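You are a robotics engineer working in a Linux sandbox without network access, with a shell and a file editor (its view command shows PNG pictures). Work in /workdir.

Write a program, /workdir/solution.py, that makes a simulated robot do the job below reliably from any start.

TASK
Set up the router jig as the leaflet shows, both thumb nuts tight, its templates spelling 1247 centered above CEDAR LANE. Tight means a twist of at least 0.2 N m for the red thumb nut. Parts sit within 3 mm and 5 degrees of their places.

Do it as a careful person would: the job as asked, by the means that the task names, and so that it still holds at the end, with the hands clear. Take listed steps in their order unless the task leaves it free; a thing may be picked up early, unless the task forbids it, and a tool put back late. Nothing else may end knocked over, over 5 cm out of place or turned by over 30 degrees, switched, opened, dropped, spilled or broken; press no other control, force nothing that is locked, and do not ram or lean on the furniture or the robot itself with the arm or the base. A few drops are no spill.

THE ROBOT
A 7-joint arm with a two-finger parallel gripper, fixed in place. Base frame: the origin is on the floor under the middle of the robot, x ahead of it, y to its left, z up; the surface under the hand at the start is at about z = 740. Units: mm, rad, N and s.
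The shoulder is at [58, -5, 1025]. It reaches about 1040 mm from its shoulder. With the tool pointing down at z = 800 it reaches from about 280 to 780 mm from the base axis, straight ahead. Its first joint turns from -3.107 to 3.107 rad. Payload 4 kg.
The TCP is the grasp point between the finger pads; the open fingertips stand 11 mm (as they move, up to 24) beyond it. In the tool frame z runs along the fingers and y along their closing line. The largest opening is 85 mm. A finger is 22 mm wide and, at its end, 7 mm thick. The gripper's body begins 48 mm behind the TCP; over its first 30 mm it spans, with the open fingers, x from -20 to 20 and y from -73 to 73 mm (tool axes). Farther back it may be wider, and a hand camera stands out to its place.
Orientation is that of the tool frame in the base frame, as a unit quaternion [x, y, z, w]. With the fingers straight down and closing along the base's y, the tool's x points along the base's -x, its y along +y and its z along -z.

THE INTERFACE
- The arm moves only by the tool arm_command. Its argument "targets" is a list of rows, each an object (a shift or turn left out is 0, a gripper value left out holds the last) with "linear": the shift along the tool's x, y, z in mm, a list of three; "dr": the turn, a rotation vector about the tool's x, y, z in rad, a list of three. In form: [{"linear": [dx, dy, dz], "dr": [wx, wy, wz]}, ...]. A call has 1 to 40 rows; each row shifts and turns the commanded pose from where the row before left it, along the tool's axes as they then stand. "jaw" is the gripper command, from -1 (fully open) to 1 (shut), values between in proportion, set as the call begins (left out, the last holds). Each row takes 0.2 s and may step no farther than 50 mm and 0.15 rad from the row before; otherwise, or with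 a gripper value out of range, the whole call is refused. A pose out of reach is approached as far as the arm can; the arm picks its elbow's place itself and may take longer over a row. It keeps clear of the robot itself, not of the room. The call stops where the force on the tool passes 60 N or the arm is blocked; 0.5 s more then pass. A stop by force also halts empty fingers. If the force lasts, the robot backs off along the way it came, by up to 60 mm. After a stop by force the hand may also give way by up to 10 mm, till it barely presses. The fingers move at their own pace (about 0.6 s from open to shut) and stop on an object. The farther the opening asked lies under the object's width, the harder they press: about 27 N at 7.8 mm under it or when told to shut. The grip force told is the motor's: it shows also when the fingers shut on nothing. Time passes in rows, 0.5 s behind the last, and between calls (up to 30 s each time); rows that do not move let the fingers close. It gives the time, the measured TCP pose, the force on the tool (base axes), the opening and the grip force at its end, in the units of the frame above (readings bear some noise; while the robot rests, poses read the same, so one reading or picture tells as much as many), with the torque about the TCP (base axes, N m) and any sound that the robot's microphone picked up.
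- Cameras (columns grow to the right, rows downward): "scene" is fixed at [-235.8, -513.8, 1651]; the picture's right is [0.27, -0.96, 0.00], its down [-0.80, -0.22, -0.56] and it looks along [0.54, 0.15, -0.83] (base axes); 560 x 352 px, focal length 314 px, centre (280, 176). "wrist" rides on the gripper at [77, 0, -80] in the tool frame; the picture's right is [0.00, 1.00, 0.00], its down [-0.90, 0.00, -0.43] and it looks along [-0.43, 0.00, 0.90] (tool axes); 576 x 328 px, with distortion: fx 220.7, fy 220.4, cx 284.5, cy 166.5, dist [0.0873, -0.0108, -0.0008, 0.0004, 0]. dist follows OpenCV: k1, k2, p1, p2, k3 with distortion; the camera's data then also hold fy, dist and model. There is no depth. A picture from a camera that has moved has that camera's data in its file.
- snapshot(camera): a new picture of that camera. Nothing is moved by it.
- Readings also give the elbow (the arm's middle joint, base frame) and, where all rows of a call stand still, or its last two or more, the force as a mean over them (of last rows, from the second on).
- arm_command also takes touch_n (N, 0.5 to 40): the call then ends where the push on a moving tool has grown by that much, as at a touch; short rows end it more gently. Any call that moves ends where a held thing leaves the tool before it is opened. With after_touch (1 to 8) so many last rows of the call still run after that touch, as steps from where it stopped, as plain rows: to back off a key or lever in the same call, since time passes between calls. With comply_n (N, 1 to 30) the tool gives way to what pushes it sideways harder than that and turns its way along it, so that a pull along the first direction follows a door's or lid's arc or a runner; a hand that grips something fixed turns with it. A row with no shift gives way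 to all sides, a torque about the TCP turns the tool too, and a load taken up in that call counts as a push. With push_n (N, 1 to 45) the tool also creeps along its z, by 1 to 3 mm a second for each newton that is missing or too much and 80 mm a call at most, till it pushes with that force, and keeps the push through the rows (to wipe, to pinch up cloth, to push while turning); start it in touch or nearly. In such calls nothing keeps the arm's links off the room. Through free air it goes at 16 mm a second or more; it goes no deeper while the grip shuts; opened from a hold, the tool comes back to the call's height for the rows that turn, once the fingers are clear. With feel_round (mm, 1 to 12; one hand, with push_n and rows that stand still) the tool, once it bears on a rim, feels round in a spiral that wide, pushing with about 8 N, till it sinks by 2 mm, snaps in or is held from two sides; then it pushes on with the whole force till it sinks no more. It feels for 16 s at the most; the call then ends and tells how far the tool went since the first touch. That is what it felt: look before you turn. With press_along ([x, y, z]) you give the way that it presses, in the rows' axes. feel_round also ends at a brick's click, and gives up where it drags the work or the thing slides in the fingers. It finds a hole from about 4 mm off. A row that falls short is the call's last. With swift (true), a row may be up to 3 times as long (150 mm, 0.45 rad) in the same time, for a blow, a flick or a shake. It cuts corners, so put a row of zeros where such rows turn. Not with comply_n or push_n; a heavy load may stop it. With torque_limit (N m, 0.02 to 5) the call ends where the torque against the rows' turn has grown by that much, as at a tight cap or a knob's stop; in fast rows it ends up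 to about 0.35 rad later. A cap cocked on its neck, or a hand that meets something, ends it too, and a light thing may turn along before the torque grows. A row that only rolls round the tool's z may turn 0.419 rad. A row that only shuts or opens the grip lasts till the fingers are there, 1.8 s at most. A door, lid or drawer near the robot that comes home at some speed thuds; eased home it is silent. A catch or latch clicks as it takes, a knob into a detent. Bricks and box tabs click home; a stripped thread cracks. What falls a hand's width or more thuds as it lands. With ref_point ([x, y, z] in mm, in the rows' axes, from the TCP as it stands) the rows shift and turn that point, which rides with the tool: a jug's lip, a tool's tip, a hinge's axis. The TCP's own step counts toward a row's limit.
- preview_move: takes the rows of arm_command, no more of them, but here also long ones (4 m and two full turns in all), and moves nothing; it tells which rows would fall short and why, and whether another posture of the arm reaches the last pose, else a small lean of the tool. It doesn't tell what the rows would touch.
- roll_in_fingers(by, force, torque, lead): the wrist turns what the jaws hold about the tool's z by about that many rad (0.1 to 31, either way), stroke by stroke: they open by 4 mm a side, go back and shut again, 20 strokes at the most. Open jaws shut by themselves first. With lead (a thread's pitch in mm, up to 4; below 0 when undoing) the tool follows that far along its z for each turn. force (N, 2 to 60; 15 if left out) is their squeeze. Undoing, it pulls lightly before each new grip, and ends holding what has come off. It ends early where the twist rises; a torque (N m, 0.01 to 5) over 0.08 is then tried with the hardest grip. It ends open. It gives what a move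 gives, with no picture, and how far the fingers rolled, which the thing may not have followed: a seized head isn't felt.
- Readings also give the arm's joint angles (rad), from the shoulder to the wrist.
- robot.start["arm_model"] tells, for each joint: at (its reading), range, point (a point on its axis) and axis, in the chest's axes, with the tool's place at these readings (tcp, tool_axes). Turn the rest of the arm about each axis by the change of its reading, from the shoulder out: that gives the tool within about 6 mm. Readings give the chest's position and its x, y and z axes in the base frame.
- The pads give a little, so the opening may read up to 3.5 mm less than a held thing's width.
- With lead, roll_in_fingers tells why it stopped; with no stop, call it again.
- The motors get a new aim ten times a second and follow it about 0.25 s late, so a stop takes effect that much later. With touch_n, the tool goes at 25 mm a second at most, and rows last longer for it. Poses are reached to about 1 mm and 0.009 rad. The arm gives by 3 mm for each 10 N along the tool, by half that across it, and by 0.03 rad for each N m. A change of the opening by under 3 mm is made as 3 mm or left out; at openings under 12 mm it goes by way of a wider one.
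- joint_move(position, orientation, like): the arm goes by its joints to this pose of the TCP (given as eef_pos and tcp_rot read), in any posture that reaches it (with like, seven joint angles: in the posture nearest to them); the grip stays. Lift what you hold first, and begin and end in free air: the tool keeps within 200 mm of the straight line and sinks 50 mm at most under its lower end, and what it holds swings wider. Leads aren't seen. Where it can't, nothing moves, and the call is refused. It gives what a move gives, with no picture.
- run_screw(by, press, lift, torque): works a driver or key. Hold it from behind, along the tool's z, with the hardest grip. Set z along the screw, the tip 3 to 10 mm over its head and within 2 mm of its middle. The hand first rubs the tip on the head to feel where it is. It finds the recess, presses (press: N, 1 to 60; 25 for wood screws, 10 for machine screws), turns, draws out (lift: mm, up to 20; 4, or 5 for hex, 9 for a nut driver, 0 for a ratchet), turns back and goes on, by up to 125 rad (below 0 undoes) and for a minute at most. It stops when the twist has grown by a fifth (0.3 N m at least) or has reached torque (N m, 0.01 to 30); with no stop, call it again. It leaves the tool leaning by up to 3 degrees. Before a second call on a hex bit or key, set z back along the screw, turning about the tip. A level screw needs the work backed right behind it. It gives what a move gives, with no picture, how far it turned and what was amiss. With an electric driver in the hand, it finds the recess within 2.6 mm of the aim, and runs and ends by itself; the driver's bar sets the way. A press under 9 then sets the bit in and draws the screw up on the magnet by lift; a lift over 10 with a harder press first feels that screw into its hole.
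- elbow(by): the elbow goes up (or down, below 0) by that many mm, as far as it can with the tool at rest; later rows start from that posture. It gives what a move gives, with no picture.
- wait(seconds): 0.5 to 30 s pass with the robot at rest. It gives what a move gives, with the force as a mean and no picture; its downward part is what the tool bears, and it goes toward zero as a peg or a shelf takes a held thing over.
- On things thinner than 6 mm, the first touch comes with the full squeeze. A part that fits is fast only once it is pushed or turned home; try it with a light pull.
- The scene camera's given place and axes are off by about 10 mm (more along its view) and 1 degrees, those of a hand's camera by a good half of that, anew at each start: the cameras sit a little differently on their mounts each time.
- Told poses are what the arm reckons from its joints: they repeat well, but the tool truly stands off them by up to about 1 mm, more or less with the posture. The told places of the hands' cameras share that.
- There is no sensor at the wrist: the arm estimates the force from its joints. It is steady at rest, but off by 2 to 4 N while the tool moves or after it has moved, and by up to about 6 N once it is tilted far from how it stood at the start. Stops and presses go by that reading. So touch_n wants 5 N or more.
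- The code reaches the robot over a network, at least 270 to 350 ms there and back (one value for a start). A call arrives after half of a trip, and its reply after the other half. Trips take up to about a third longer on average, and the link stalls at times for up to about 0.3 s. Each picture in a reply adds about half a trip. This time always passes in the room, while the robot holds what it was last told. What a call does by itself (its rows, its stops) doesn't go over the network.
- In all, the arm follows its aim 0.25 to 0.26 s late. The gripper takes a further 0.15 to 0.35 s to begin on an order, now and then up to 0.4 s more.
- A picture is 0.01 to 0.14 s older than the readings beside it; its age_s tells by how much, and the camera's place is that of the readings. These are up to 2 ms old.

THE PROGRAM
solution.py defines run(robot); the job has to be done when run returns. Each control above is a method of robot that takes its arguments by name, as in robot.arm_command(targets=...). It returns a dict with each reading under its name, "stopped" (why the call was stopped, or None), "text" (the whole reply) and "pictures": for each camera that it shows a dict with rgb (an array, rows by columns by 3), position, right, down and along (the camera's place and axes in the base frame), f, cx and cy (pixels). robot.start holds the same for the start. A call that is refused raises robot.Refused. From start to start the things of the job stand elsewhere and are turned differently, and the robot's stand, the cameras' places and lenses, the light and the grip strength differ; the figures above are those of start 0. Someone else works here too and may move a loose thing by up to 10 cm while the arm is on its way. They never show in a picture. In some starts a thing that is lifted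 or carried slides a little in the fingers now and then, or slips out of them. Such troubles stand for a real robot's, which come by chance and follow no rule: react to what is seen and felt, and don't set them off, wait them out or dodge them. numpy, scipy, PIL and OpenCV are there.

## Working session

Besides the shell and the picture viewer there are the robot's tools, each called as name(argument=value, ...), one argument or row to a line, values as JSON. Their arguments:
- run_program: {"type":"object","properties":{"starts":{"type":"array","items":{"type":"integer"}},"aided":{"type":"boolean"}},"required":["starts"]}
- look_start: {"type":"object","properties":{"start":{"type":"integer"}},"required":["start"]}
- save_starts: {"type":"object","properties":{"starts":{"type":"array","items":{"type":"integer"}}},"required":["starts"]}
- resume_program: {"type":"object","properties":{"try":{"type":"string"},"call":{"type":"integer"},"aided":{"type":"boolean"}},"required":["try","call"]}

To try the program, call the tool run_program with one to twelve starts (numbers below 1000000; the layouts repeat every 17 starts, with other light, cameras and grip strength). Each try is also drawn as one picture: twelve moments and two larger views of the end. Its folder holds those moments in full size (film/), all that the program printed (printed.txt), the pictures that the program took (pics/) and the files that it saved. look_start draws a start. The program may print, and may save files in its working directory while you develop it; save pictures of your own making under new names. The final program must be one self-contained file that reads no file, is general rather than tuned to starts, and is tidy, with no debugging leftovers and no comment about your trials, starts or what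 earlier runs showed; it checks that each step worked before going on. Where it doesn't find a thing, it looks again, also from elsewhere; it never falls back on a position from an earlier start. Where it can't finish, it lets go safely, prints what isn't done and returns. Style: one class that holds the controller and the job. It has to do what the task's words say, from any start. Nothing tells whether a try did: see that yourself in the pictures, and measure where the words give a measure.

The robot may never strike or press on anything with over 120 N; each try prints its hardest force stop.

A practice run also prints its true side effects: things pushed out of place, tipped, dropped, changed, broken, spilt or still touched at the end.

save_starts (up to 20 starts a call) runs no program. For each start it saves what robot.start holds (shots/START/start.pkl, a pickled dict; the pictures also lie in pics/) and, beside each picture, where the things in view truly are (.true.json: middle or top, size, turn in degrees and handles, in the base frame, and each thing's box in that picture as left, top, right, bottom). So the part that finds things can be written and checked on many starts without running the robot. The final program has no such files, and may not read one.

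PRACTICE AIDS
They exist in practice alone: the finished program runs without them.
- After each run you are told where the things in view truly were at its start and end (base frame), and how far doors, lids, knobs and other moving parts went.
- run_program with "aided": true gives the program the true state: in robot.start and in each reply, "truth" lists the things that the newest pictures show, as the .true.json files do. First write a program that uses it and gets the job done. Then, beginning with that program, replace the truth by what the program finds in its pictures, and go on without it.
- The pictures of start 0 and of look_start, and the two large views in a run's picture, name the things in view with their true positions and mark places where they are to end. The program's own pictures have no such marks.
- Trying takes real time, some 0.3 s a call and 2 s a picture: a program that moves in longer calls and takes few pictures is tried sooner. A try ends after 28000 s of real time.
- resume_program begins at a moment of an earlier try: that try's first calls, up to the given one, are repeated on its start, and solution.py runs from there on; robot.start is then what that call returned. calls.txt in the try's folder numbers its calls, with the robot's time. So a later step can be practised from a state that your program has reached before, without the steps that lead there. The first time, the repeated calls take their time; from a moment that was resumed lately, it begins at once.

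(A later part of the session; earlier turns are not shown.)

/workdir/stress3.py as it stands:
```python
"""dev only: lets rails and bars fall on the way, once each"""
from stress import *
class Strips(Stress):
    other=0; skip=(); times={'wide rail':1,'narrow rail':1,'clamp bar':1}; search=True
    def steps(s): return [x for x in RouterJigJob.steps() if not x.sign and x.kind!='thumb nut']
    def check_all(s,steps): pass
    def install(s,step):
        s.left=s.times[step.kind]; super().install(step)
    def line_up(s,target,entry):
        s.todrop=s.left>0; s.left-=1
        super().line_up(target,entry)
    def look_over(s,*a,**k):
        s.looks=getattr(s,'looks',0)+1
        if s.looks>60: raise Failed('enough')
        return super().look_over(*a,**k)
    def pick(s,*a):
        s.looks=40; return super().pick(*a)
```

```bash
cd /workdir; cat src/e_job.py
```

```text
    # --------------------------------------------------------------------------- choosing a grip

    def room(self, points, others):
        """The least distance from the points to the table, the bed and the other parts."""
        things = others + [Record(kind="bed", pose=self.jig)]
        return min(points[:, 2].min() - self.table + 3, *(distance_from(thing, points) for thing in things))

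    def wrist_turn(self, tool, other):
        """How far the wrist turns between two poses of the tool."""
        return abs(wrap(yaw_of(tool) - self.bearing(tool)[0]) - wrap(yaw_of(other) - self.bearing(other)[0]))

    def best_end(self, part, way, places, others):
        """Of the places, the handiest to which a grip can bring a part among the others, and its cost."""
        hold, options = inverse(uprighted(between_pads(inverse(way.hold), part.kind), part.kind)), []
        for place in places:
            tool = place @ hold
            swing = norm(turn_of(place @ inverse(part.pose))) if part.kind in RAILS else 0.0
            cost = 0.25 * self.wrist_turn(part.pose @ way.hold, tool) + 3 * swing
            options.append((cost + 0.2 * abs(wrap(yaw_of(tool) - self.bearing(tool)[0])), place, tool))
        for cost, place, tool in sorted(options, key=lambda option: option[0]):
            if self.within_reach(tool) and self.within_reach(nudged(tool, (0, 0, 40))):
                if self.room(carry(tool, hand_points(way.width + 7)), others) > 0.5:
                    return cost, place
        return DETOUR, None

    def plan(self, part, target):
        """Choose a grip, and the pose to bring the part to; none if it has to be set aside and taken anew."""
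        places = [target @ flat(yaw=turn) for turn in like_turns(part.kind)]
        others = [other for other in self.loose + self.placed if other is not part and gap(other.pose, part.pose) < 350]
        best = Record(cost=np.inf)
        for way in sorted(ways_to_grip(part), key=lambda way: way.cost):
            if way.cost > best.cost:
                break
            tool = part.pose @ way.hold
            failures = sum(3 if gap(tool, tried) + 15 * norm(tool[:3, 2] - tried[:3, 2]) < 4 else 1
                           for tried in self.blocked if gap(tool, tried) < 30 and abs(tool[:3, 1] @ tried[:3, 1]) > 0.9)
            way.cost += (0.8 * (GRIP_DEPTH - way.depth) + 0.25 * self.wrist_turn(self.aim, tool)
                         + 0.2 * self.overhang(tool @ frame((0, 0, -HOVER)), way.opening) + 5 * failures)
            if way.cost > best.cost or way.depth < 3:
                continue
            way.cost += 3 * max(0.0, 2 - self.room(carry(tool, hand_points(way.opening)), others))
            if way.cost < best.cost and self.within_reach(tool) and self.within_reach(tool @ frame((0, 0, -HOVER))):
                extra, way.target = (0.0, None) if way.aside else self.best_end(part, way, places, self.placed)
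                way.cost += extra + 4 * max(0.0, 0.25 - self.posture(tool)[1])
                best = min(best, way, key=lambda option: option.cost)
        if best.cost == np.inf:
            raise Failed("the arm does not reach it")
        return best

    # ---------------------------------------------------------------------------- handling a part

    def find(self, step):
        """The nearest loose part for a step; if none is known the bench is searched, and again from elsewhere."""
        def known():
            return [part for part in self.loose if (part.sign or part.kind) == (step.sign or step.kind)]

        views, stops = [], [(x, y + shift, -20, height, heading)
                            for shift, height, heading in ((0, FAR, np.pi / 2), (-40, 200, 0))
                            for y, way in ((-150, 1), (30, -1), (-280, 1)) for x in way * np.linspace(-480, 480, 9)]
        while stops and not known():
            with suppress(*self.troubles):
                views = views[-4 * (step.kind in RAILS) or len(views):] + [self.look_over(*stops.pop(0))]
                self.note(views)
        return min(known(), key=lambda part: gap(part.pose, self.jig @ step.place), default=None)

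    def shows(self, part, fitted, view):
        """Whether it is the part that has been fitted."""
        if part.kind == "clamp bar":  # any long edge may pass for one of its own
            return fitted.sure and fitted.shares[HOLE] > 0.3
        return fitted.sure and (not part.sign or self.read_glyph(part.kind, fitted.pose, view)[1] == part.sign)

    def locate(self, part):
        """Measure a loose part from two sides, and its neighbours with it; if it is gone, see where it has got to."""
        for height, turn in ((NEAR, 0), (NEAR + 30, np.pi / 2)):
            views = self.look_twice(part, height, turn)
            fitted = self.measure(part.kind, part.pose, views)
            if self.shows(part, fitted, views[-1]):
                part.pose = fitted.pose
                self.note(views, part.pose[2, 3])
                self.loose = [other for other in self.loose
                              if not (self.alike(other, part) and other.sign == part.sign)] + [part]
                return
        self.loose = [other for other in self.loose if other is not part]
        self.look_around(part)
        raise Failed("it is no longer where it was")

    def check_place(self, step):
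        """See whether a part has fallen onto its pegs, which fill its holes and so hide it from a search."""
        part = Record(kind=step.kind, sign=step.sign, pose=self.jig @ step.place)
        if step.kind != "thumb nut" and not any(self.alike(other, part) for other in self.loose):
            views = self.look_twice(part, NEAR)
            fitted = self.measure(part.kind, part.pose, views)
            part.pose = fitted.pose
            if self.shows(part, fitted, views[-1]) and self.colour_share(part.kind, part.pose, views) > 0.8:
                self.loose.append(part)

    def approach(self, part, way):
        """Bring the open fingers round a part, after a last look at it."""
        self.travel(part.pose @ way.hold @ frame((0, 0, -HOVER)), way.opening)
        view = self.snapshot()
        fitted = self.fit(part.kind, part.pose, [view], (6, 4, 3, 2, 1.5), (5, 5, .03, .0003, .0003, .1))
        if self.shows(part, fitted, view):
            part.pose = part.pose if on_edge(part.pose) else fitted.pose
        elif part is not self.doubted:
            self.doubted = part
            raise Failed("it is not seen under the hand")
        grasp = part.pose @ way.hold
        met = self.follow(between(self.aim, grasp @ frame((0, 0, -THICK - PIN_HEIGHT)), 15), touch_n=2 * TOUCH)
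        rest = between(self.aim, nudged(self.aim, grasp[:3, 3] - self.tool()[:3, 3]), 3)
        if met or self.follow(rest, touch_n=TOUCH):
            short = gap(self.tool(), grasp)
            self.follow(between(self.aim, self.aim @ frame((0, 0, -2))))
            if short > min(3.0, way.depth - 2):
                self.blocked.append(grasp)
                raise Failed("the fingers met something")

    def pick(self, part, way):
        """Grip the part round which the fingers stand, and lift it a little."""
        self.set_opening(0)
        if not -4 < self.state["width"] - way.width < (7 if way.aside else 2.5):
            self.set_opening(way.opening)
            self.blocked.append(self.aim)
            raise Failed("the fingers did not close on it")
        grip = between_pads(inverse(self.tool()) @ part.pose, part.kind)
        self.held = Record(kind=part.kind, sign=part.sign, grip=grip, way=way)
        self.loose = [other for other in self.loose if other is not part]
        if not way.aside:
            self.vacated.append(flat(*part.pose[:3, 3], yaw_of(part.pose)))
        self.move(between(self.aim, nudged(self.aim, (0, 0, 15)), 5))

    def in_hand(self):
        """The held part, where it is now."""
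        return Record(kind=self.held.kind, sign=self.held.sign, pose=self.tool() @ self.held.grip)

    def holding(self):
        return self.state["width"] > self.held.way.width - 4

    def check_grip(self):
        """See how the held part lies in the fingers; it can pivot and slide in them, but not upward."""
        if not self.holding():
            raise Failed("it slipped out of the fingers")
        held, view = self.held, self.snapshot()
        for sag in (2, .01):
            spread = (1, .5, sag / 3, .0003, .05, .0003) if held.kind == "thumb nut" else (3, .5, sag, .0003, .05, .005)
            fitted = self.fit(held.kind, view.tool @ held.grip, [view], (8, 5, 3, 2, 1.5), spread)
            if fitted.pose[2, 3] < (view.tool @ held.grip)[2, 3] + 0.3:
                break
        if not fitted.sure:
            raise Failed("it is not seen in the fingers")
        held.grip = between_pads(inverse(view.tool) @ fitted.pose, held.kind, 0.5)

    def release(self):
        """Open the fingers and lift them off the part; gives the part."""
        part, width, self.held = self.in_hand(), self.held.way.width, None
        self.loose.append(part)
        self.set_opening(width + 7)
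        self.move(between(self.aim, nudged(self.aim @ frame((0, 0, -20)), (0, 0, 20)), 10))
        return part

    def lower(self, depth):
        """Go down that far, or till something is touched."""
        self.follow(between(self.aim, nudged(self.aim, (0, 0, -depth)), 2.5), touch_n=TOUCH)

    def set_aside(self):
        """Lay the held part down where a part has lain before and there is room, or else between the bed's posts."""
        held, others = self.held, self.loose + self.placed
        lanes = [(self.jig @ flat(0, y, THICK), 4) for y in (-42, -30)]
        for spot, margin in [(spot, 14) for spot in self.vacated] + lanes:
            margins = skin(BOXES[held.kind][0] + ((-margin, -margin, 5), (margin, margin, 0)), 4)
            places = [spot @ flat(yaw=turn) for turn in (like_turns(held.kind) if held.kind in RAILS else ANY_TURN)]
            places = [place for place in places if self.room(carry(place, margins), others) > 0
                      and (held.kind != "back" or self.can_turn_over(place, self.loose))]
            way = Record(hold=inverse(held.grip), width=held.way.width)
            place = self.best_end(self.in_hand(), way, places, others)[1]
            if place is not None:
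                self.travel(place @ flat(z=20) @ inverse(uprighted(held.grip, held.kind)))
                self.lower(place[2, 3] + 20 - THICK - self.table)
                return self.release()
        raise Failed("there is no room to put it down")

    def can_turn_over(self, pose, others):
        tools = [pose @ leaning(height, lean) for height, lean in product((10, 45), STROKE)]
        return all(self.within_reach(tool) and self.room(carry(tool, hand_points(64)), others + self.placed) > 2
                   for tool in tools)

    def turn_over(self, part):
        """Turn a template face up where it lies, in two strokes by way of its long edge."""
        self.locate(part)
        others = [other for other in self.loose if other is not part]
        spot = max((part.pose, part.pose @ HALF_TURN), key=lambda pose: self.can_turn_over(pose, others))
        breadth, length = SHAPES[part.kind].size
        way = Record(width=length, opening=length + 8, depth=GRIP_DEPTH, aside=True)
        for height in (THICK / 2, breadth / 2):
            self.travel(spot @ leaning(height + 30, STROKE[0]), way.opening)
            self.lower(30)
            self.pick(part, way)
            self.move(between(self.aim, spot @ leaning(40, STROKE[1])))
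            self.lower(31)
            part = self.release()
        self.look_around(part)

    def draw_in(self):
        """Shift a part on which the fingers have little hold to a freer place close by, nearer the robot."""
        part, others = self.in_hand(), self.loose + self.placed
        top = carry(part.pose, skin(BOXES[part.kind][0] * (1, 1, 0), 6)) - (0, 0, 15)

        def merit(shift):
            room = min(self.room(top + share * shift, others) for share in (0.5, 1))
            reached = self.within_reach(nudged(self.aim, shift))
            return min(room, 6) + 0.1 * shift @ self.inward(part.pose) + 50 * reached

        self.move(between(self.aim, nudged(self.aim, max(ring((0, 0), 40, 12)[0], key=merit)), 5))
        self.lower(self.in_hand().pose[2, 3] - THICK - self.table)
        self.release()

    def recover(self):
        """Put down what is still in the fingers, or see where it fell."""
        if not self.holding():
            part, self.held = self.in_hand(), None
            self.look_around(part)
        elif self.held.way.depth < FIRM_DEPTH:
            self.draw_in()
        elif self.held.kind == "back":
            self.turn_over(self.set_aside())
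        else:
            self.set_aside()

    # ---------------------------------------------------------------------------- fitting the parts

    def line_up(self, target, entry):
        """Hold the part just over the pegs that it is to go on, whose tops are entry above its underside."""
        over = target @ flat(z=entry + 5)
        self.travel(over @ inverse(self.held.grip))
        self.check_grip()
        self.settle(over @ inverse(self.held.grip), np.abs(SHAPES[self.held.kind].holes).max(), 0.35)

    def feel_round(self, width):
        """Press down lightly and feel about for a way in."""
        self.call("arm_command", targets=[{}] * 10, push_n=10, feel_round=width,
                  press_along=(-self.tool()[2, :3]).tolist())
        self.aim, self.jig_in_doubt = self.tool(), True

    def insert(self, target, entry, slack):
        """Lower the held part onto its pegs, feeling for them where it catches."""
        def left():
            return self.in_hand().pose[2, 3] - target[2, 3]

        self.line_up(target, entry)
        sunk, widths = np.inf, [2, 2, 3, 4]
        while widths:
            before = left()
            self.lower(before + 0.5) if sunk > 2 else self.feel_round(widths.pop(0))
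            if left() > slack or not self.holding():
                self.check_grip()
            if left() < slack:
                return self.release()
            sunk = before - left()
        self.move(between(self.aim, target @ flat(z=entry + 20) @ inverse(self.held.grip), 3))
        self.check_grip()
        raise Failed("it does not go onto its pegs")

    def sits(self, part, step, slack):
        """Whether a part is seen to lie the right way round with its holes on their pegs, and not too high."""
        holes = np.array([(*hole, 0) for hole in SHAPES[part.kind].holes])
        on_seat = inverse(self.jig @ step.place) @ part.pose
        offsets = [carry(on_seat @ flat(yaw=turn), holes) - holes for turn in like_turns(part.kind)]
        return part.pose[2, 2] > 0.9 and any(norm(offset[:, :2]).max() < step.play and -5 < offset[:, 2].min()
                                             and offset[:, 2].max() < slack + 1 for offset in offsets)

    def bring(self, step, slack):
        """Get a part onto its pegs, and look to see that it is; what goes wrong on the way is done over."""
        trouble = None
        for _ in range(20):
            try:
                if self.held:
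                    self.recover()
                if self.jig_in_doubt:
                    self.check_jig()
                if trouble:
                    self.check_place(step)
                part = self.find(step)
                if part is None:
                    trouble = "it is nowhere to be seen"
                    break
                self.locate(part)
                if part.kind == step.kind and self.sits(part, step, slack):
                    return part
                way = self.plan(part, self.jig @ step.place)
                self.approach(part, way)
                self.pick(part, way)
                if way.target is not None:
                    self.insert(way.target, step.entry, slack)
            except self.troubles as reason:
                trouble = reason
                print(f"The {step.name} takes another try, as {reason}.")
        raise Failed(trouble or "it does not sit on its pegs")

    def turn_nut(self, nut):
        """Run a nut down its stud and give it a last twist with the hardest grip; gives whether it resisted."""
        width = 2 * NUT_RADIUS
        height = self.jig[2, 3] + RAIL_TOP + THICK + 4 + fingertip(width)
        grasp = flat(*nut.pose[:2, 3], height, self.bearing(nut.pose)[0]) @ FINGERS_DOWN
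        self.travel(grasp, width + 12)
        self.jig_in_doubt = True
        for _ in range(4):
            self.settle(grasp, NUT_RADIUS, 0.5)
            stopped = self.call("roll_in_fingers", by=15, lead=THREAD_PITCH, torque=TIGHT)
            self.aim = self.tool()
            grasp = frame(grasp[:3, 3], self.aim[:3, :3])
            if stopped:
                break
        self.set_opening(0)
        resisted = self.follow([self.aim @ flat(yaw=turn) for turn in np.arange(1, 13) * 0.04], torque_limit=0.25)
        self.set_opening(width + 12)
        self.move(between(self.aim, nudged(self.aim, (0, 0, 40)), 10))
        return any("torque" in reason or "N m" in reason for reason in (stopped, resisted) if reason)

    def screw_on(self, step):
        """Set a nut on its stud and turn it till it is tight and seen to be down on its bar."""
        tight = False
        for _ in range(5):
            nut = self.bring(step, THREAD_LENGTH + SLACK)
            if tight and self.sits(nut, step, SLACK):
                return nut
            with suppress(*self.troubles):
                tight = self.turn_nut(nut)
        raise Failed("it does not get tight")

    def install(self, step):
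        step.part = self.screw_on(step) if step.kind == "thumb nut" else self.bring(step, SLACK)
        self.loose = [other for other in self.loose if other is not step.part]
        self.placed.append(step.part)
        self.blocked = []

    # -------------------------------------------------------------------------------------- the job

    @staticmethod
    def steps():
        """The parts in the leaflet's order: each one's place, and how far its pegs stand above its underside."""
        def step(kind, x, y, z, peg_top, yaw=0.0, sign=None):
            return Record(kind=kind, sign=sign, name=f"{kind} {sign or ''}".strip(), place=flat(x, y, z, yaw),
                          entry=peg_top - z + SHAPES[kind].thick, play=6 if kind == "thumb nut" else 2, part=None)

        return ([step("wide rail", 0, 0, RAIL_TOP, STUD_TOP)]
                + [step("narrow rail", 0, y, RAIL_TOP, DOWEL_TOP) for y in (POST_Y, -POST_Y)]
                + [step("clamp bar", x, 0, RAIL_TOP + THICK, STUD_TOP, np.pi / 2) for x in (-POST_X, POST_X)]
                + [step("thumb nut", x, 0, RAIL_TOP + THICK + NUT_HEIGHT, STUD_TOP) for x in (-POST_X, POST_X)]
                + [step("digit" if sign.isdigit() else "letter", x, row * (POST_Y + PIN_Y) / 2, RAIL_TOP + THICK,
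                        RAIL_TOP + THICK, sign=sign)
                   for word, row, first in WORDS for sign, x in zip(word, COLUMNS[first:])])

    def check_all(self, steps):
        """Look over the templates once more; one that does not sit is done again."""
        views = [self.look_over(x, 0, RAIL_TOP, NEAR + 30, np.pi / 2) for x in (-140, -50, 50, 140)]
        for step in steps:
            if step.sign:
                nearest = sorted(views, key=lambda view: gap(self.eye(view), step.part.pose))[:2]
                fitted = self.measure(step.kind, step.part.pose, nearest)
                if not (fitted.sure and self.sits(Record(kind=step.kind, pose=fitted.pose), step, SLACK)):
                    self.placed = [other for other in self.placed if other is not step.part]
                    self.loose.append(step.part)
                    step.part = None
                    self.install(step)

    def stand_clear(self):
        """Put down whatever is held, and lift the hand away."""
        if self.held and self.holding():
            with suppress(*self.troubles):
                self.set_aside()
        if self.held and self.holding():
            with suppress(*self.troubles):
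                self.lower(self.aim[2, 3] - self.table)
                self.release()
        self.follow(between(self.aim, nudged(self.aim, (0, 0, max(0.0, self.table + 220 - self.aim[2, 3])))))

    def get_bearings(self):
        """Survey the bench, if need be again from other heights."""
        for rise in (0, 30):
            with suppress(*self.troubles):
                return self.survey(rise)
        return self.survey(-15)

    def work(self):
        steps = []
        try:
            self.get_bearings()
            steps = self.steps()
            for step in steps:
                self.install(step)
            self.check_all(steps)
        except self.troubles as trouble:
            left = ", ".join(step.name for step in steps if step.part is None)
            print(f"Stopped, as {trouble}. Not done: {left or ('the last check' if steps else 'the whole job')}.")
        else:
            print("The jig is set up: 1247 above CEDAR LANE, both nuts tight.")
        self.stand_clear()
```

```bash
cd /workdir; cat src/d_move.py src/b_init.py src/z_run.py
```

```text
    # -------------------------------------------------------------------------------------- moving

    def call(self, control, **arguments):
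        """Use one of the robot's controls; gives why it stopped, if it did."""
        self.state = getattr(self.robot, control)(**arguments)
        return self.state["stopped"]

    def tool(self):
        return frame(self.state["eef_pos"], Rotation.from_quat(self.state["tcp_rot"]).as_matrix())

    def bearing(self, pose):
        """The direction in which a pose lies from the arm's first joint, and its distance."""
        offset = (pose[:3, 3] - self.chest - self.arm["point"][0])[:2]
        return np.arctan2(offset[1], offset[0]), norm(offset)

    def chain(self, angles):
        """The tool's pose at these joint angles, and how each joint moves it."""
        moved, axes, points = frame(self.chest), [], []
        for axis, point, angle in zip(np.array(self.arm["axis"]), self.arm["point"], angles - self.arm["at"]):
            axes.append(moved[:3, :3] @ axis)
            points.append(carry(moved, point))
            moved = moved @ frame(point, axis * angle) @ frame(np.negative(point))
        tool = moved @ frame(self.arm["tcp"], squared_up(self.arm["tool_axes"]))
        return tool, np.c_[np.cross(axes, tool[:3, 3] - points), axes]

    def posture(self, pose):
        """The joint angles that reach a pose with the elbow up, and how far they stay from their limits."""
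        bearing = self.bearing(pose)[0]
        angles = np.array([bearing, 0.6, 0, 1.5, 0, 1.0, wrap(yaw_of(pose) - bearing)])
        free, scale = [0, 1, 3, 4, 5, 6], np.array([1, 1, 1, 300, 300, 300.0])
        for _ in range(30):
            tool, slopes = self.chain(angles)
            miss, slopes = np.r_[pose[:3, 3] - tool[:3, 3], turn_of(pose @ inverse(tool))] * scale, slopes[free] * scale
            if norm(miss) < 0.5:
                angles[6] = wrap(angles[6])
                low, high = np.transpose(self.arm["range"])
                return angles, min(*(angles - low), *(high - angles), angles[3] - 0.16)
            step = np.linalg.solve(slopes @ slopes.T + 25 * np.eye(6), slopes @ miss)
            angles[free] += step * min(1, 0.5 / np.abs(step).max())
        return angles, -1.0

    def near_leaflet(self, pose):
        x, y, z = carry(inverse(self.jig) @ pose, hand_points(WIDE_OPEN)).T
        return np.any((np.abs(x) < 260) & (y > 120 + 0.65 * (z + JIG_HEIGHT)))

    def overhang(self, pose, opening=WIDE_OPEN):
        """How far the hand reaches out past the ends of the bench."""
        return max(0.0, np.abs(carry(inverse(self.jig) @ pose, hand_points(opening))[:, 0]).max() - SPAN)

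    def within_reach(self, pose):
        return not self.near_leaflet(pose) and self.posture(pose)[1] > 0.06

    def follow(self, poses, **options):
        """Move the tool through the poses, a row each; gives why it stopped, if it did."""
        for first in range(0, len(poses), 40):
            rows = []
            for pose in poses[first:first + 40]:
                step = inverse(self.aim) @ pose
                rows.append({"linear": step[:3, 3].tolist(), "dr": turn_of(step).tolist()})
                self.aim = frame(pose[:3, 3], squared_up(pose[:3, :3].T))
            stopped = self.call("arm_command", targets=rows, **options)
            if stopped or gap(self.aim, self.tool()) > 8:
                self.aim = self.tool()
                return stopped or "the arm fell short"
        return None

    def move(self, poses, **options):
        """Follow poses through free air."""
        stopped = self.follow(poses, **options)
        if stopped:
            raise Failed(f"a move was stopped: {stopped}")

    def set_opening(self, opening):
        self.follow([self.aim], jaw=1 - 2 * opening / WIDE_OPEN)

    def clearance(self, pose, opening):
        """How far the hand and what it holds are above the height at which they pass over everything."""
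        points = hand_points(round(opening))
        if self.held:
            points = np.vstack([points, corners_of(Record(kind=self.held.kind, pose=self.held.grip))])
        return carry(pose, points)[:, 2].min() - self.jig[2, 3] - CRUISE

    def inward(self, pose):
        """The way from a pose to the near edge of the bed, where the arm reaches well and nothing stands."""
        way = (carry(self.jig, (0, -100, 0)) - pose[:3, 3]) * (1, 1, 0)
        return way / max(norm(way), 100)

    def raised(self, pose, opening, clearance=0.0):
        """The pose lifted to that clearance, and drawn in as far as the arm needs to reach it."""
        lifted = nudged(pose, (0, 0, max(0.0, clearance - self.clearance(pose, opening))))
        drawn = (nudged(lifted, shift * self.inward(pose)) for shift in range(0, 150, 6))
        return next((pose for pose in drawn if self.posture(pose)[1] > 0.03), lifted)

    def travel(self, goal, opening=None):
        """Go up, across and down to the goal; empty fingers take the given opening once they are up."""
        jaw = {"jaw": 1 - 2 * opening / WIDE_OPEN} if opening and abs(opening - self.state["width"]) > 2 else {}
        narrowest = min(self.state["width"], opening or WIDE_OPEN)
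        start, end = self.raised(self.aim, narrowest), self.raised(goal, narrowest)
        turns = self.posture(end)[0] - self.state["joint angles"]
        across = between(start, end, 35)
        straight = (gap(start, end) < 300 and np.abs(turns[[0, 2, 4, 6]]).max() < 0.45
                    and not any(self.near_leaflet(pose) for pose in across[:-1]))
        first, last = (start, end) if straight else self.swing_ends(start, end, narrowest)
        up, down = route(self.aim, start, first), route(last, end, goal)
        if up and (jaw or not straight):
            self.move(up[:-1])
            up = []
        if straight:
            self.move(up + across + [end] * bool(down) + down[:-1], **jaw)
        else:
            self.go_by_joints(last)
            if down or jaw:
                self.move(down[:-1] or [goal], **jaw)

    def swing_ends(self, start, end, opening):
        """Where a move by joints has to begin and end to pass leaflet and furniture and not to sag onto anything."""
        for back in (0, 40, 80, 130, 200):
            ends = [self.raised(nudged(pose, back * self.inward(pose)), opening) for pose in (start, end)]
            first = self.posture(ends[0])[0] if back else self.state["joint angles"]
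            way = [self.chain(angles)[0] for angles in np.linspace(first, self.posture(ends[1])[0], 12)]
            if not any(self.near_leaflet(pose) or self.overhang(pose) for pose in way[1:-1]):
                break
        heights = [self.clearance(pose, opening) for pose in way]
        sag = (np.linspace(heights[0], heights[-1], 12) - heights).max()
        return [self.raised(pose, opening, sag) for pose in ends]

    def go_by_joints(self, goal):
        first, last = self.state["joint angles"], self.posture(goal)[0]
        try:
            stopped = self.call("joint_move", position=goal[:3, 3].tolist(), like=last.tolist(),
                                orientation=Rotation.from_matrix(goal[:3, :3]).as_quat().tolist())
        except self.robot.Refused:
            way = np.linspace(first, last, int(np.abs(last - first).sum() / 0.05) + 3)[1:-1]
            stopped = self.follow([self.chain(angles)[0] for angles in way] + [goal])
        self.aim = self.tool() if stopped else goal
        if stopped:
            raise Failed(f"a move was stopped: {stopped}")

    def settle(self, goal, arm, tolerance):
        """Bring the tool to the goal so that points at that arm from it are within tolerance, as seen from above.

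        The robot ends each move a little off and ignores very short ones, so it goes aside and comes anew.
        """
        turn_errors, shift_errors = [], []
        for _ in range(20):
            turn, shift = turn_of(self.tool() @ inverse(goal)), self.tool()[:3, 3] - goal[:3, 3]
            if abs(turn[2]) * arm > tolerance or norm(turn) > 0.012:
                turn_errors.append(turn_of(self.tool() @ inverse(self.aim)))
                turned = nudged(goal, turn=-np.sum(turn_errors, 0) / (len(turn_errors) + 2))
                aside = nudged(turned, turn=(0, 0, 0.025))
                self.move(between(self.aim, aside, 10) + [aside, turned])
            elif norm(shift[:2]) > tolerance or abs(shift[2]) > 1.5:
                shift_errors.append(self.tool()[:3, 3] - self.aim[:3, 3])
                shifted = frame(goal[:3, 3] - np.sum(shift_errors, 0) / (len(shift_errors) + 2), self.aim[:3, :3])
                self.move([nudged(shifted, aside) for aside in ((4, 0, 2), (4, 0, 2), (0, 4, 2), (0, 4, 2), (0, 0, 0))])
            else:
                return

    # ------------------------------------------------------------------------------------- looking

    def snapshot(self):
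        reply = self.robot.snapshot(camera="wrist")
        return self.view_of(reply["pictures"]["wrist"], self.state["width"])

    def look(self, point, height, heading, lean=0.2, back=0.0):
        """A view from that height over a point, or from as near as the arm gets.

        The camera is on the hand's side toward heading and stands back along that line; lean lifts it.
        """
        for shift, turn in product((0, 40, 80, 130, 200), (0, np.pi, np.pi / 2, -np.pi / 2)):
            turned = flat(yaw=heading + turn) @ FINGERS_DOWN @ frame(turn=(0, lean, 0))
            place = carry(flat(*point, heading + turn), (back, 0, height)) + shift * self.inward(frame(point))
            goal = frame(place - carry(turned, (self.mount @ self.mount_error)[:3, 3]), turned[:3, :3])
            goal = nudged(goal, (0, 0, max(0.0, -self.clearance(goal, WIDE_OPEN))))
            if self.within_reach(goal) and not self.overhang(goal):
                self.travel(goal, WIDE_OPEN)
                return self.snapshot()
        raise Failed("a place to look from is out of reach")

    def look_over(self, x, y, z, height, heading, **options):
        """The same, for a point and heading in the jig's frame."""
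        return self.look(carry(self.jig, (x, y, z)), height, yaw_of(self.jig) + heading, **options)

    def note(self, views, *levels):
        """Bring the list of loose parts up to date with the views."""
        def plain(point):
            return any(self.in_sight(view, point + [(8, 8, 0), (8, -8, 0), (-8, 8, 0), (-8, -8, 0)]).all()
                       and norm((point - self.eye(view)[:3, 3])[:2]) < 0.8 * (self.eye(view)[2, 3] - point[2])
                       for view in views)

        found = [part for part in self.find_parts(views, levels or (self.table + 20, self.table + 55))
                 if not any(self.alike(part, other) and part.sign == other.sign for other in self.placed)]
        parts = found + [old for old in self.loose if not any(self.alike(old, part) for part in found)
                         and (on_edge(old.pose) or not all(plain(hole) for hole in holes_of(old)))]
        self.loose = [part for k, part in enumerate(parts)
                      if self.count(parts[:k] + self.placed, [part.kind]) < STOCK.get(part.kind, np.inf)]

    def look_twice(self, part, height, turn=0.0):
        """Views from over the two halves of a rail, or from over either side of a smaller part."""
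        if part.kind in RAILS:
            half, turn = np.array([110, 45 * on_edge(part.pose), 0]), turn + np.pi / 2
            points = carry(flat(*part.pose[:3, 3], yaw_of(part.pose)), [-half, half])
        else:
            points = carry(flat(*part.pose[:3, 3], self.bearing(part.pose)[0]), [(0, -45, 0), (0, 45, 0)])
        heading = yaw_of(self.aim) + wrap(2 * (yaw_of(part.pose) + turn - yaw_of(self.aim))) / 2
        return [self.look(point, height, heading, back=15)
                for point in sorted(points, key=lambda point: norm(point - self.aim[:3, 3]))]

    def look_around(self, part):
        """See where a part has got to."""
        self.lost.add(part.sign)
        views = self.look_twice(part, FAR)
        self.note(views)
        if part.kind in RAILS and self.count(self.loose + self.placed, [part.kind]) < STOCK[part.kind]:
            self.loose += self.find_fallen_rail(part, views)

    def find_jig(self):
        """Find the bed, first where the scene camera shows it and then all around."""
        scene = self.set_balance(self.view_of(self.robot.snapshot(camera="scene")["pictures"]["scene"]))
        around = [flat(yaw=turn) @ flat(450, 0, TABLE_Z + JIG_HEIGHT, -np.pi / 2) for turn in (0, -.8, -1.6, .8, 1.6)]
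        for guess in [self.find_bed(scene)[1]] + around:
            for _ in range(2):
                self.jig = guess
                match, guess = self.find_bed(self.set_balance(self.look_over(0, 0, 0, FAR + 40, np.pi / 2)))
                if match < 0.5:
                    break
                if gap(guess, self.jig) < 100:
                    self.jig = guess
                    return
        raise Failed("the jig is nowhere to be seen")

    def sight_bed(self, rise=0):
        """The bed's rough pose, from above it, and close views of its two ends."""
        overview = self.look_over(0, 0, rise, FAR + 40, np.pi / 2)
        rough = max((self.fit("bed", guess, [overview], (12, 8, 5, 3, 2), LEVEL)
                     for guess in (self.jig, self.find_bed(overview)[1])), key=lambda fitted: fitted.match).pose
        return rough, [self.look(carry(rough, (x, 0, rise)), NEAR, yaw_of(rough) + heading)
                       for x, heading in ((POST_X, np.pi), (-POST_X, np.pi), (-POST_X, 0), (POST_X, 0))]

    def check_jig(self):
        """See whether the bed has slid; if so, the parts on it have gone along."""
        fitted = self.fit("bed", *self.sight_bed(), spread=LEVEL)
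        slide, ends = fitted.pose @ inverse(self.jig), carry(self.jig, [(-POST_X, 0, 0), (POST_X, 0, 0)])
        if fitted.sure and norm((carry(slide, ends) - ends)[:, :2]).max() > 0.7:
            self.jig = fitted.pose
            for part in self.placed:
                part.pose = slide @ part.pose
        self.jig_in_doubt = False

    def survey(self, rise):
        """Find the jig, calibrate the hand camera over the templates, and list the loose parts.

        All views are taken rise higher than usual.
        """
        self.mount_error, self.calibrated, self.table = np.eye(4), False, TABLE_Z
        self.find_jig()
        views, wide = [], []
        for side in (-1, 1):
            out, x, z = np.pi * (side < 0), side * 365, rise - 20
            wide += [self.look_over(side * far, y, z, FAR, out) for far, y in ((190, -150), (340, -80), (470, -20))]
            views += [wide[-2], self.look_over(x, -65, z, 230, np.pi / 2 - side * 0.6, lean=0.6, back=-40),
                      self.look_over(x, -65, z, NEAR, np.pi / 2, lean=-0.1, back=50),
                      self.look_over(side * 335, -65, z, 190, out + np.pi)]
        marks = self.calibrate(views)
        self.jig, ends = self.sight_bed(rise)
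        self.refine_mount(marks + [Record(kind="bed", pose=self.jig, views=ends)], (5, 3, 2), (2, 1.5), (1.5,))
        fitted = self.fit("bed", self.jig, ends, spread=LEVEL)
        if fitted.score < 0.6:
            raise Failed("the bed is not where it seemed to be")
        self.jig = fitted.pose
        self.note(wide + views[1:4] + views[5:], self.table + 21)

class RouterJigJob:
    """Looks, moves and does the job."""

    def __init__(self, robot):
        self.robot = robot
        self.troubles = (Failed, robot.Refused, np.linalg.LinAlgError)
        self.state = robot.start
        self.arm = robot.start["arm_model"]
        self.chest = np.array(robot.start["chest position"])
        self.aim = self.tool()  # the commanded pose, from which the next rows start
        wrist = robot.start["pictures"]["wrist"]
        camera = frame(wrist["position"], squared_up([wrist[k] for k in ("right", "down", "along")]))
        self.mount = inverse(frame(self.state["eef_pos"], squared_up(self.arm["tool_axes"]))) @ camera
        self.mount_error = np.eye(4)  # from where the hand camera is told to be to where it is
        self.calibrated = False
        self.balance = np.ones(3, np.float32)  # the gains of red, green and blue
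        self.table = TABLE_Z
        self.jig, self.jig_in_doubt = None, False
        self.loose, self.placed = [], []
        self.vacated, self.blocked = [], []  # where parts have lain, and where the fingers got no hold
        self.doubted = None  # the part that a last look has not found
        self.lost = set()  # the signs of templates that have gone astray, and so may lie face down
        self.held = None  # the part in the fingers; its grip is its pose in the tool frame



def run(robot):
    RouterJigJob(robot).work()
```

```bash
cd /workdir; grep -n "FAILED\|DROP\|CHECKPOINT" runs/046_start385/log.txt | cut -c1-170 | head -60; tail -30 runs/046_start385/printed.txt | cut -c1-200
```

```text
1:CHECKPOINT 0 survey [0] real 0s cpu 0s
58:CHECKPOINT 39 install [<wide rail>] real 211s cpu 32s
87: CHECKPOINT 53 insert [(483.44 78.17 789.26 y89.97 t0.01), 32.00] real 250s cpu 34s
90:  CHECKPOINT 54 drop real 252s cpu 34s
93:  DROP wide rail None (-2.59 -12.76 57.47 yaw -180.00 pitch 0.02 roll -0.02) v 119
94:  FAILED in insert : dropped on purpose
95: CHECKPOINT 56 recover [] real 254s cpu 34s
137: CHECKPOINT 76 insert [(483.44 78.17 789.26 y89.97 t0.01), 32.00] real 426s cpu 65s
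140:  CHECKPOINT 77 drop real 427s cpu 65s
143:  DROP wide rail None (0.00 -0.00 55.32 yaw 180.00 pitch 0.00 roll 0.00) v 0
144:  FAILED in insert : dropped on purpose
145: CHECKPOINT 79 recover [] real 429s cpu 65s
185: CHECKPOINT 99 insert [(483.44 78.17 789.26 y-90.03 t0.01), 32.00] real 502s cpu 78s
252:  FAILED in insert : it does not go onto its pegs
253: CHECKPOINT 118 recover [] real 596s cpu 79s
318: CHECKPOINT 153 insert [(483.44 78.17 789.26 y89.97 t0.01), 32.00] real 665s cpu 83s
340:   FAILED in check_grip : it is not seen in the fingers
341:  FAILED in insert : it is not seen in the fingers
342: CHECKPOINT 162 recover [] real 679s cpu 83s
388: CHECKPOINT 185 insert [(483.44 78.17 789.26 y89.97 t0.01), 32.00] real 724s cpu 86s
412:   FAILED in check_grip : it is not seen in the fingers
413:  FAILED in insert : it is not seen in the fingers
414: CHECKPOINT 197 recover [] real 739s cpu 86s
460: CHECKPOINT 220 insert [(483.44 78.17 789.26 y89.97 t0.01), 32.00] real 783s cpu 90s
487:   FAILED in check_grip : it is not seen in the fingers
488:  FAILED in insert : it is not seen in the fingers
489: CHECKPOINT 234 recover [] real 801s cpu 90s
535: CHECKPOINT 257 insert [(483.44 78.17 789.26 y89.97 t0.01), 32.00] real 840s cpu 93s
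566:   FAILED in check_grip : it is not seen in the fingers
567:  FAILED in insert : it is not seen in the fingers
568: CHECKPOINT 275 recover [] real 862s cpu 93s
614: CHECKPOINT 298 insert [(483.44 78.17 789.26 y89.97 t0.01), 32.00] real 901s cpu 96s
680:  FAILED in insert : it does not go onto its pegs
681: CHECKPOINT 317 recover [] real 986s cpu 97s
744: CHECKPOINT 350 insert [(483.44 78.17 789.26 y89.97 t0.01), 32.00] real 1041s cpu 102s
765:   FAILED in check_grip : it is not seen in the fingers
766:  FAILED in insert : it is not seen in the fingers
767: CHECKPOINT 358 recover [] real 1053s cpu 102s
813: CHECKPOINT 381 insert [(483.44 78.17 789.26 y89.97 t0.01), 32.00] real 1092s cpu 106s
891:  FAILED in insert : it does not go onto its pegs
892: CHECKPOINT 411 recover [] real 1188s cpu 106s
955: CHECKPOINT 444 insert [(483.44 78.17 789.26 y89.97 t0.01), 32.00] real 1254s cpu 110s
973:   FAILED in check_grip : it is not seen in the fingers
974:  FAILED in insert : it is not seen in the fingers
975: CHECKPOINT 449 recover [] real 1263s cpu 110s
1021: CHECKPOINT 472 insert [(483.44 78.17 789.26 y89.97 t0.01), 32.00] real 1302s cpu 114s
1092:  FAILED in insert : it does not go onto its pegs
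1093: CHECKPOINT 498 recover [] real 1398s cpu 114s
1156: CHECKPOINT 531 insert [(483.44 78.17 789.26 y89.97 t0.01), 32.00] real 1459s cpu 119s
1227:  FAILED in insert : it does not go onto its pegs
1228: CHECKPOINT 551 recover [] real 1550s cpu 119s
1291: CHECKPOINT 584 insert [(483.24 77.20 788.79 y89.95 t0.00), 32.00] real 1606s cpu 123s
1361:  FAILED in insert : it does not go onto its pegs
1362: CHECKPOINT 608 recover [] real 1692s cpu 124s
1425: CHECKPOINT 641 insert [(483.24 77.20 788.79 y89.95 t0.00), 32.00] real 1753s cpu 129s
1491:  FAILED in insert : it does not go onto its pegs
1492: CHECKPOINT 660 recover [] real 1832s cpu 130s
1555: CHECKPOINT 693 insert [(482.99 76.28 789.09 y89.90 t0.02), 32.00] real 1883s cpu 134s
1627:  FAILED in insert : it does not go onto its pegs
1628: CHECKPOINT 716 recover [] real 1965s cpu 134s
STEPFAIL wide rail None it does not go onto its pegs
```

```bash
cd /workdir; cat stress5.py; cat harness.py | head -120
```

```text
"""dev only: lets rails fall on the way"""
from stress3 import *
import job
job.print=lambda *a:None
class Rails(Strips):
    times={'wide rail':2,'narrow rail':1}
    def steps(s): return RouterJigJob.steps()[:3]
"""dev only: logging / recording / checkpoints round the job"""
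import pickle,time,os,traceback,copy,gzip
import numpy as np
import job
from job import *
np.set_printoptions(precision=2,suppress=True,linewidth=200)
def tilt_of(pose): return np.arccos(np.clip(pose[2, 2], -1, 1))
def ps(p): return '(%.2f %.2f %.2f y%.2f t%.2f)'%(*p[:3,3],np.degrees(yaw_of(p)),np.degrees(tilt_of(p)))
class Rec:
    def __init__(s,robot,log,record=True):
        s.robot=robot; s.start=robot.start; s.Refused=robot.Refused; s.n=0; s.log=log; s.f=open('rec.pkl','wb') if record else None
        if s.f: pickle.dump(('start',{},robot.start),s.f)
    def __getattr__(s,name):
        def f(**k):
            r=getattr(s.robot,name)(**k); s.n+=1
            if s.f: pickle.dump((name,k,r),s.f); s.f.flush()
            o={a:b for a,b in k.items() if a not in('targets','like','orientation','position')}
            if name=='snapshot': s.log('  #%d snap'%s.n)
            else:
                s.log('  #%d %.0fs %s%s %s -> %s F%s T%s w%.1f q3 %.2f q7 %.2f %s'%(s.n,r['time_s'],name,'[%d]'%len(k['targets']) if 'targets' in k else '',{a:(round(b,2) if isinstance(b,float) else b) for a,b in o.items()} or '',r['eef_pos'],r['contact_force'],r['torque'],r['width'],r['joint angles'][2],r['joint angles'][6],
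                  ''))
                if name not in('arm_command','joint_move') or r['stopped'] or 'push_n' in k or 'sound' in r['text']: s.log('     TEXT',' | '.join(l for l in r['text'].split('\n') if l.split(':')[0] not in KNOWN).replace('; the commanded pose now lies on the row\'s line, as far along as the tool got','').replace('the force on the tool changed by as much as was asked','TOUCH'))
            return r
        return f
KNOWN={"joints allow a turn about the tool's z of",'text','time_s','eef_pos','tcp_rot','contact_force','torque','width','finger_force','joint angles','elbow','chest position','chest axes','pictures','truth'}
class Replay:
    class Refused(Exception): pass
    class End(BaseException): pass
    def __init__(s,run):
        s.f=open(run+'/rec.pkl','rb'); s.start=pickle.load(s.f)[2]
    def __getattr__(s,name):
        def f(**k):
            try: n,kk,r=pickle.load(s.f)
            except EOFError: raise Replay.End('eof')
            if n!=name: raise Replay.End('diverged %s %s'%(n,name))
            return r
        return f
def records(run):
    f=open(run+'/rec.pkl','rb'); out=[]
    while True:
        try: out.append(pickle.load(f))
        except EOFError: return out
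def short(x):
    if isinstance(x,np.ndarray) and x.shape==(4,4): return ps(x)
    if isinstance(x,Record):
        d=vars(x)
        if 'image' in d: return 'view'
        return '<'+' '.join('%s'%short(d[k]) if k in('kind','sign','pose') else '%s=%s'%(k,short(d[k])) for k in ('kind','sign','pose','score','shares','swell','hold','opening','depth','cost','target') if d.get(k) is not None)+'>'
    if isinstance(x,(list,tuple)): return '['+', '.join(short(y) for y in x)+']'
    if isinstance(x,(float,np.floating)): return '%.2f'%x
    return str(x)
class Dev(RouterJigJob):
    depth=0; quiet=0
    def __init__(s,robot,record=True,out='log.txt'):
        s.out=open(out,'w'); s.t0=time.time(); super().__init__(Rec(robot,s.log,record))
    def log(s,*a): print(' '*s.depth+' '.join(map(str,a)),file=s.out,flush=True)
    def checkpoint(s,tag):
        if getattr(s,'nock',0): return
        d={k:v for k,v in vars(s).items() if k not in('robot','out','t0','state','marks','depth','lastm','troubles')}
        pickle.dump(d,open('ck_%d.pkl'%s.robot.n,'wb')); s.log('CHECKPOINT',s.robot.n,tag,'real %.0fs'%(time.time()-s.t0),'cpu %.0fs'%time.process_time())
    @classmethod
    def resume(cls,robot,run,n):
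        s=cls.__new__(cls); s.lost=set(); s.out=open('log.txt','w'); s.t0=time.time(); vars(s).update(pickle.load(open('/workdir/runs/%s/ck_%d.pkl'%(run,n),'rb')))
        s.robot=Rec(robot,s.log); s.troubles=(Failed,robot.Refused); s.robot.n=n; s.state=robot.start; return s
def trace(name,args=True,quiet=False,ck=False,extra=None):
    if not hasattr(RouterJigJob,name): return
    def f(s,*a,**k):
        if ck: s.checkpoint(name+' '+short(a[:2]))
        show=not s.quiet
        if show and name!='fit': s.log('>',name,short(a) if args else '')
        s.depth+=1; s.quiet+=quiet
        try: r=getattr(RouterJigJob,name)(s,*a,**k)
        except Failed as e:
            s.log('FAILED in',name,':',e); raise
        finally: s.depth-=1; s.quiet-=quiet
        if name=='measure': s.lastm=r
        if show and (r is not None or extra): s.log('<',name,a[0] if name=='fit' else '',short(r) if r is not None else '',extra(s) if extra else '')
        return r
    setattr(Dev,name,f)
mnt=lambda s:'mount %s %s table %.2f'%(s.mount_error[:3,3],np.degrees(turn_of(s.mount_error)),s.table)
for n in ('survey','install','check_all','insert','turn_nut','recover'): trace(n,ck=True)
for n in ('find_jig','approach','find','look_around','plan','pick','release','lower','feel_round','fit','find_bed','set_aside','line_up','draw_in','stand_clear','turn_over'): trace(n)
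trace('check_grip',extra=lambda s:'grip '+rpy(FINGERS_DOWN@s.held.grip)+' in jig '+rpy(inverse(s.jig)@s.tool()@s.held.grip))
trace('measure',args=False,quiet=True)
trace('locate',extra=lambda s:' '.join(rpy(inverse(s.jig)@s.loose[-1].pose).split()))
trace('settle',extra=lambda s:ps(s.tool()))
trace('note',args=False,quiet=True,extra=lambda s:' '.join('%s(%.0f,%.0f,%.0f,t%.0f)'%(p.sign or p.kind[:2],*(inverse(s.jig)@p.pose)[:3,3],np.degrees(tilt_of(p.pose))) for p in s.loose)); trace('calibrate',args=False,quiet=True,extra=mnt); trace('refine_mount',args=False,quiet=True,extra=mnt)
def offline(run,n):
    """job object at checkpoint n with all views of the run (by call number)"""
    R=records('/workdir/runs/'+run); j=RouterJigJob.__new__(RouterJigJob); vars(j).update(pickle.load(open('/workdir/runs/%s/ck_%d.pkl'%(run,n),'rb')))
    j.__dict__.setdefault('balance',np.ones(3,np.float32))
    first=int(open('/workdir/runs/%s/log.txt'%run).read().split('#')[1].split()[0])-1
    V={}; st=R[0][2]
    for i,(name,k,r) in enumerate(R):
        if name=='snapshot':
            if 'wrist' in r['pictures']: V[i+first]=j.view_of(r['pictures']['wrist'],st['width'])
        else: st=r
    j.state=st
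    return j,V
def rpy(p):
    a=Rotation.from_matrix(p[:3,:3]).as_euler('ZYX',degrees=True); return '(%.2f %.2f %.2f yaw %.2f pitch %.2f roll %.2f)'%(*p[:3,3],*a)

def replay(run):
    """rerun the code on the recorded replies, writing checkpoints into the run's folder"""
    os.chdir('/workdir/runs/'+run); j=Dev(Replay('.'),record=False,out='/tmp/replay.txt')
    try: j.work()
    except (Replay.End,Exception) as e: print('ended',repr(e))
    os.chdir('/workdir')
trace('check_jig',extra=lambda s:'jig '+rpy(s.jig))
trace('find_fallen_rail',args=False,quiet=True)
```

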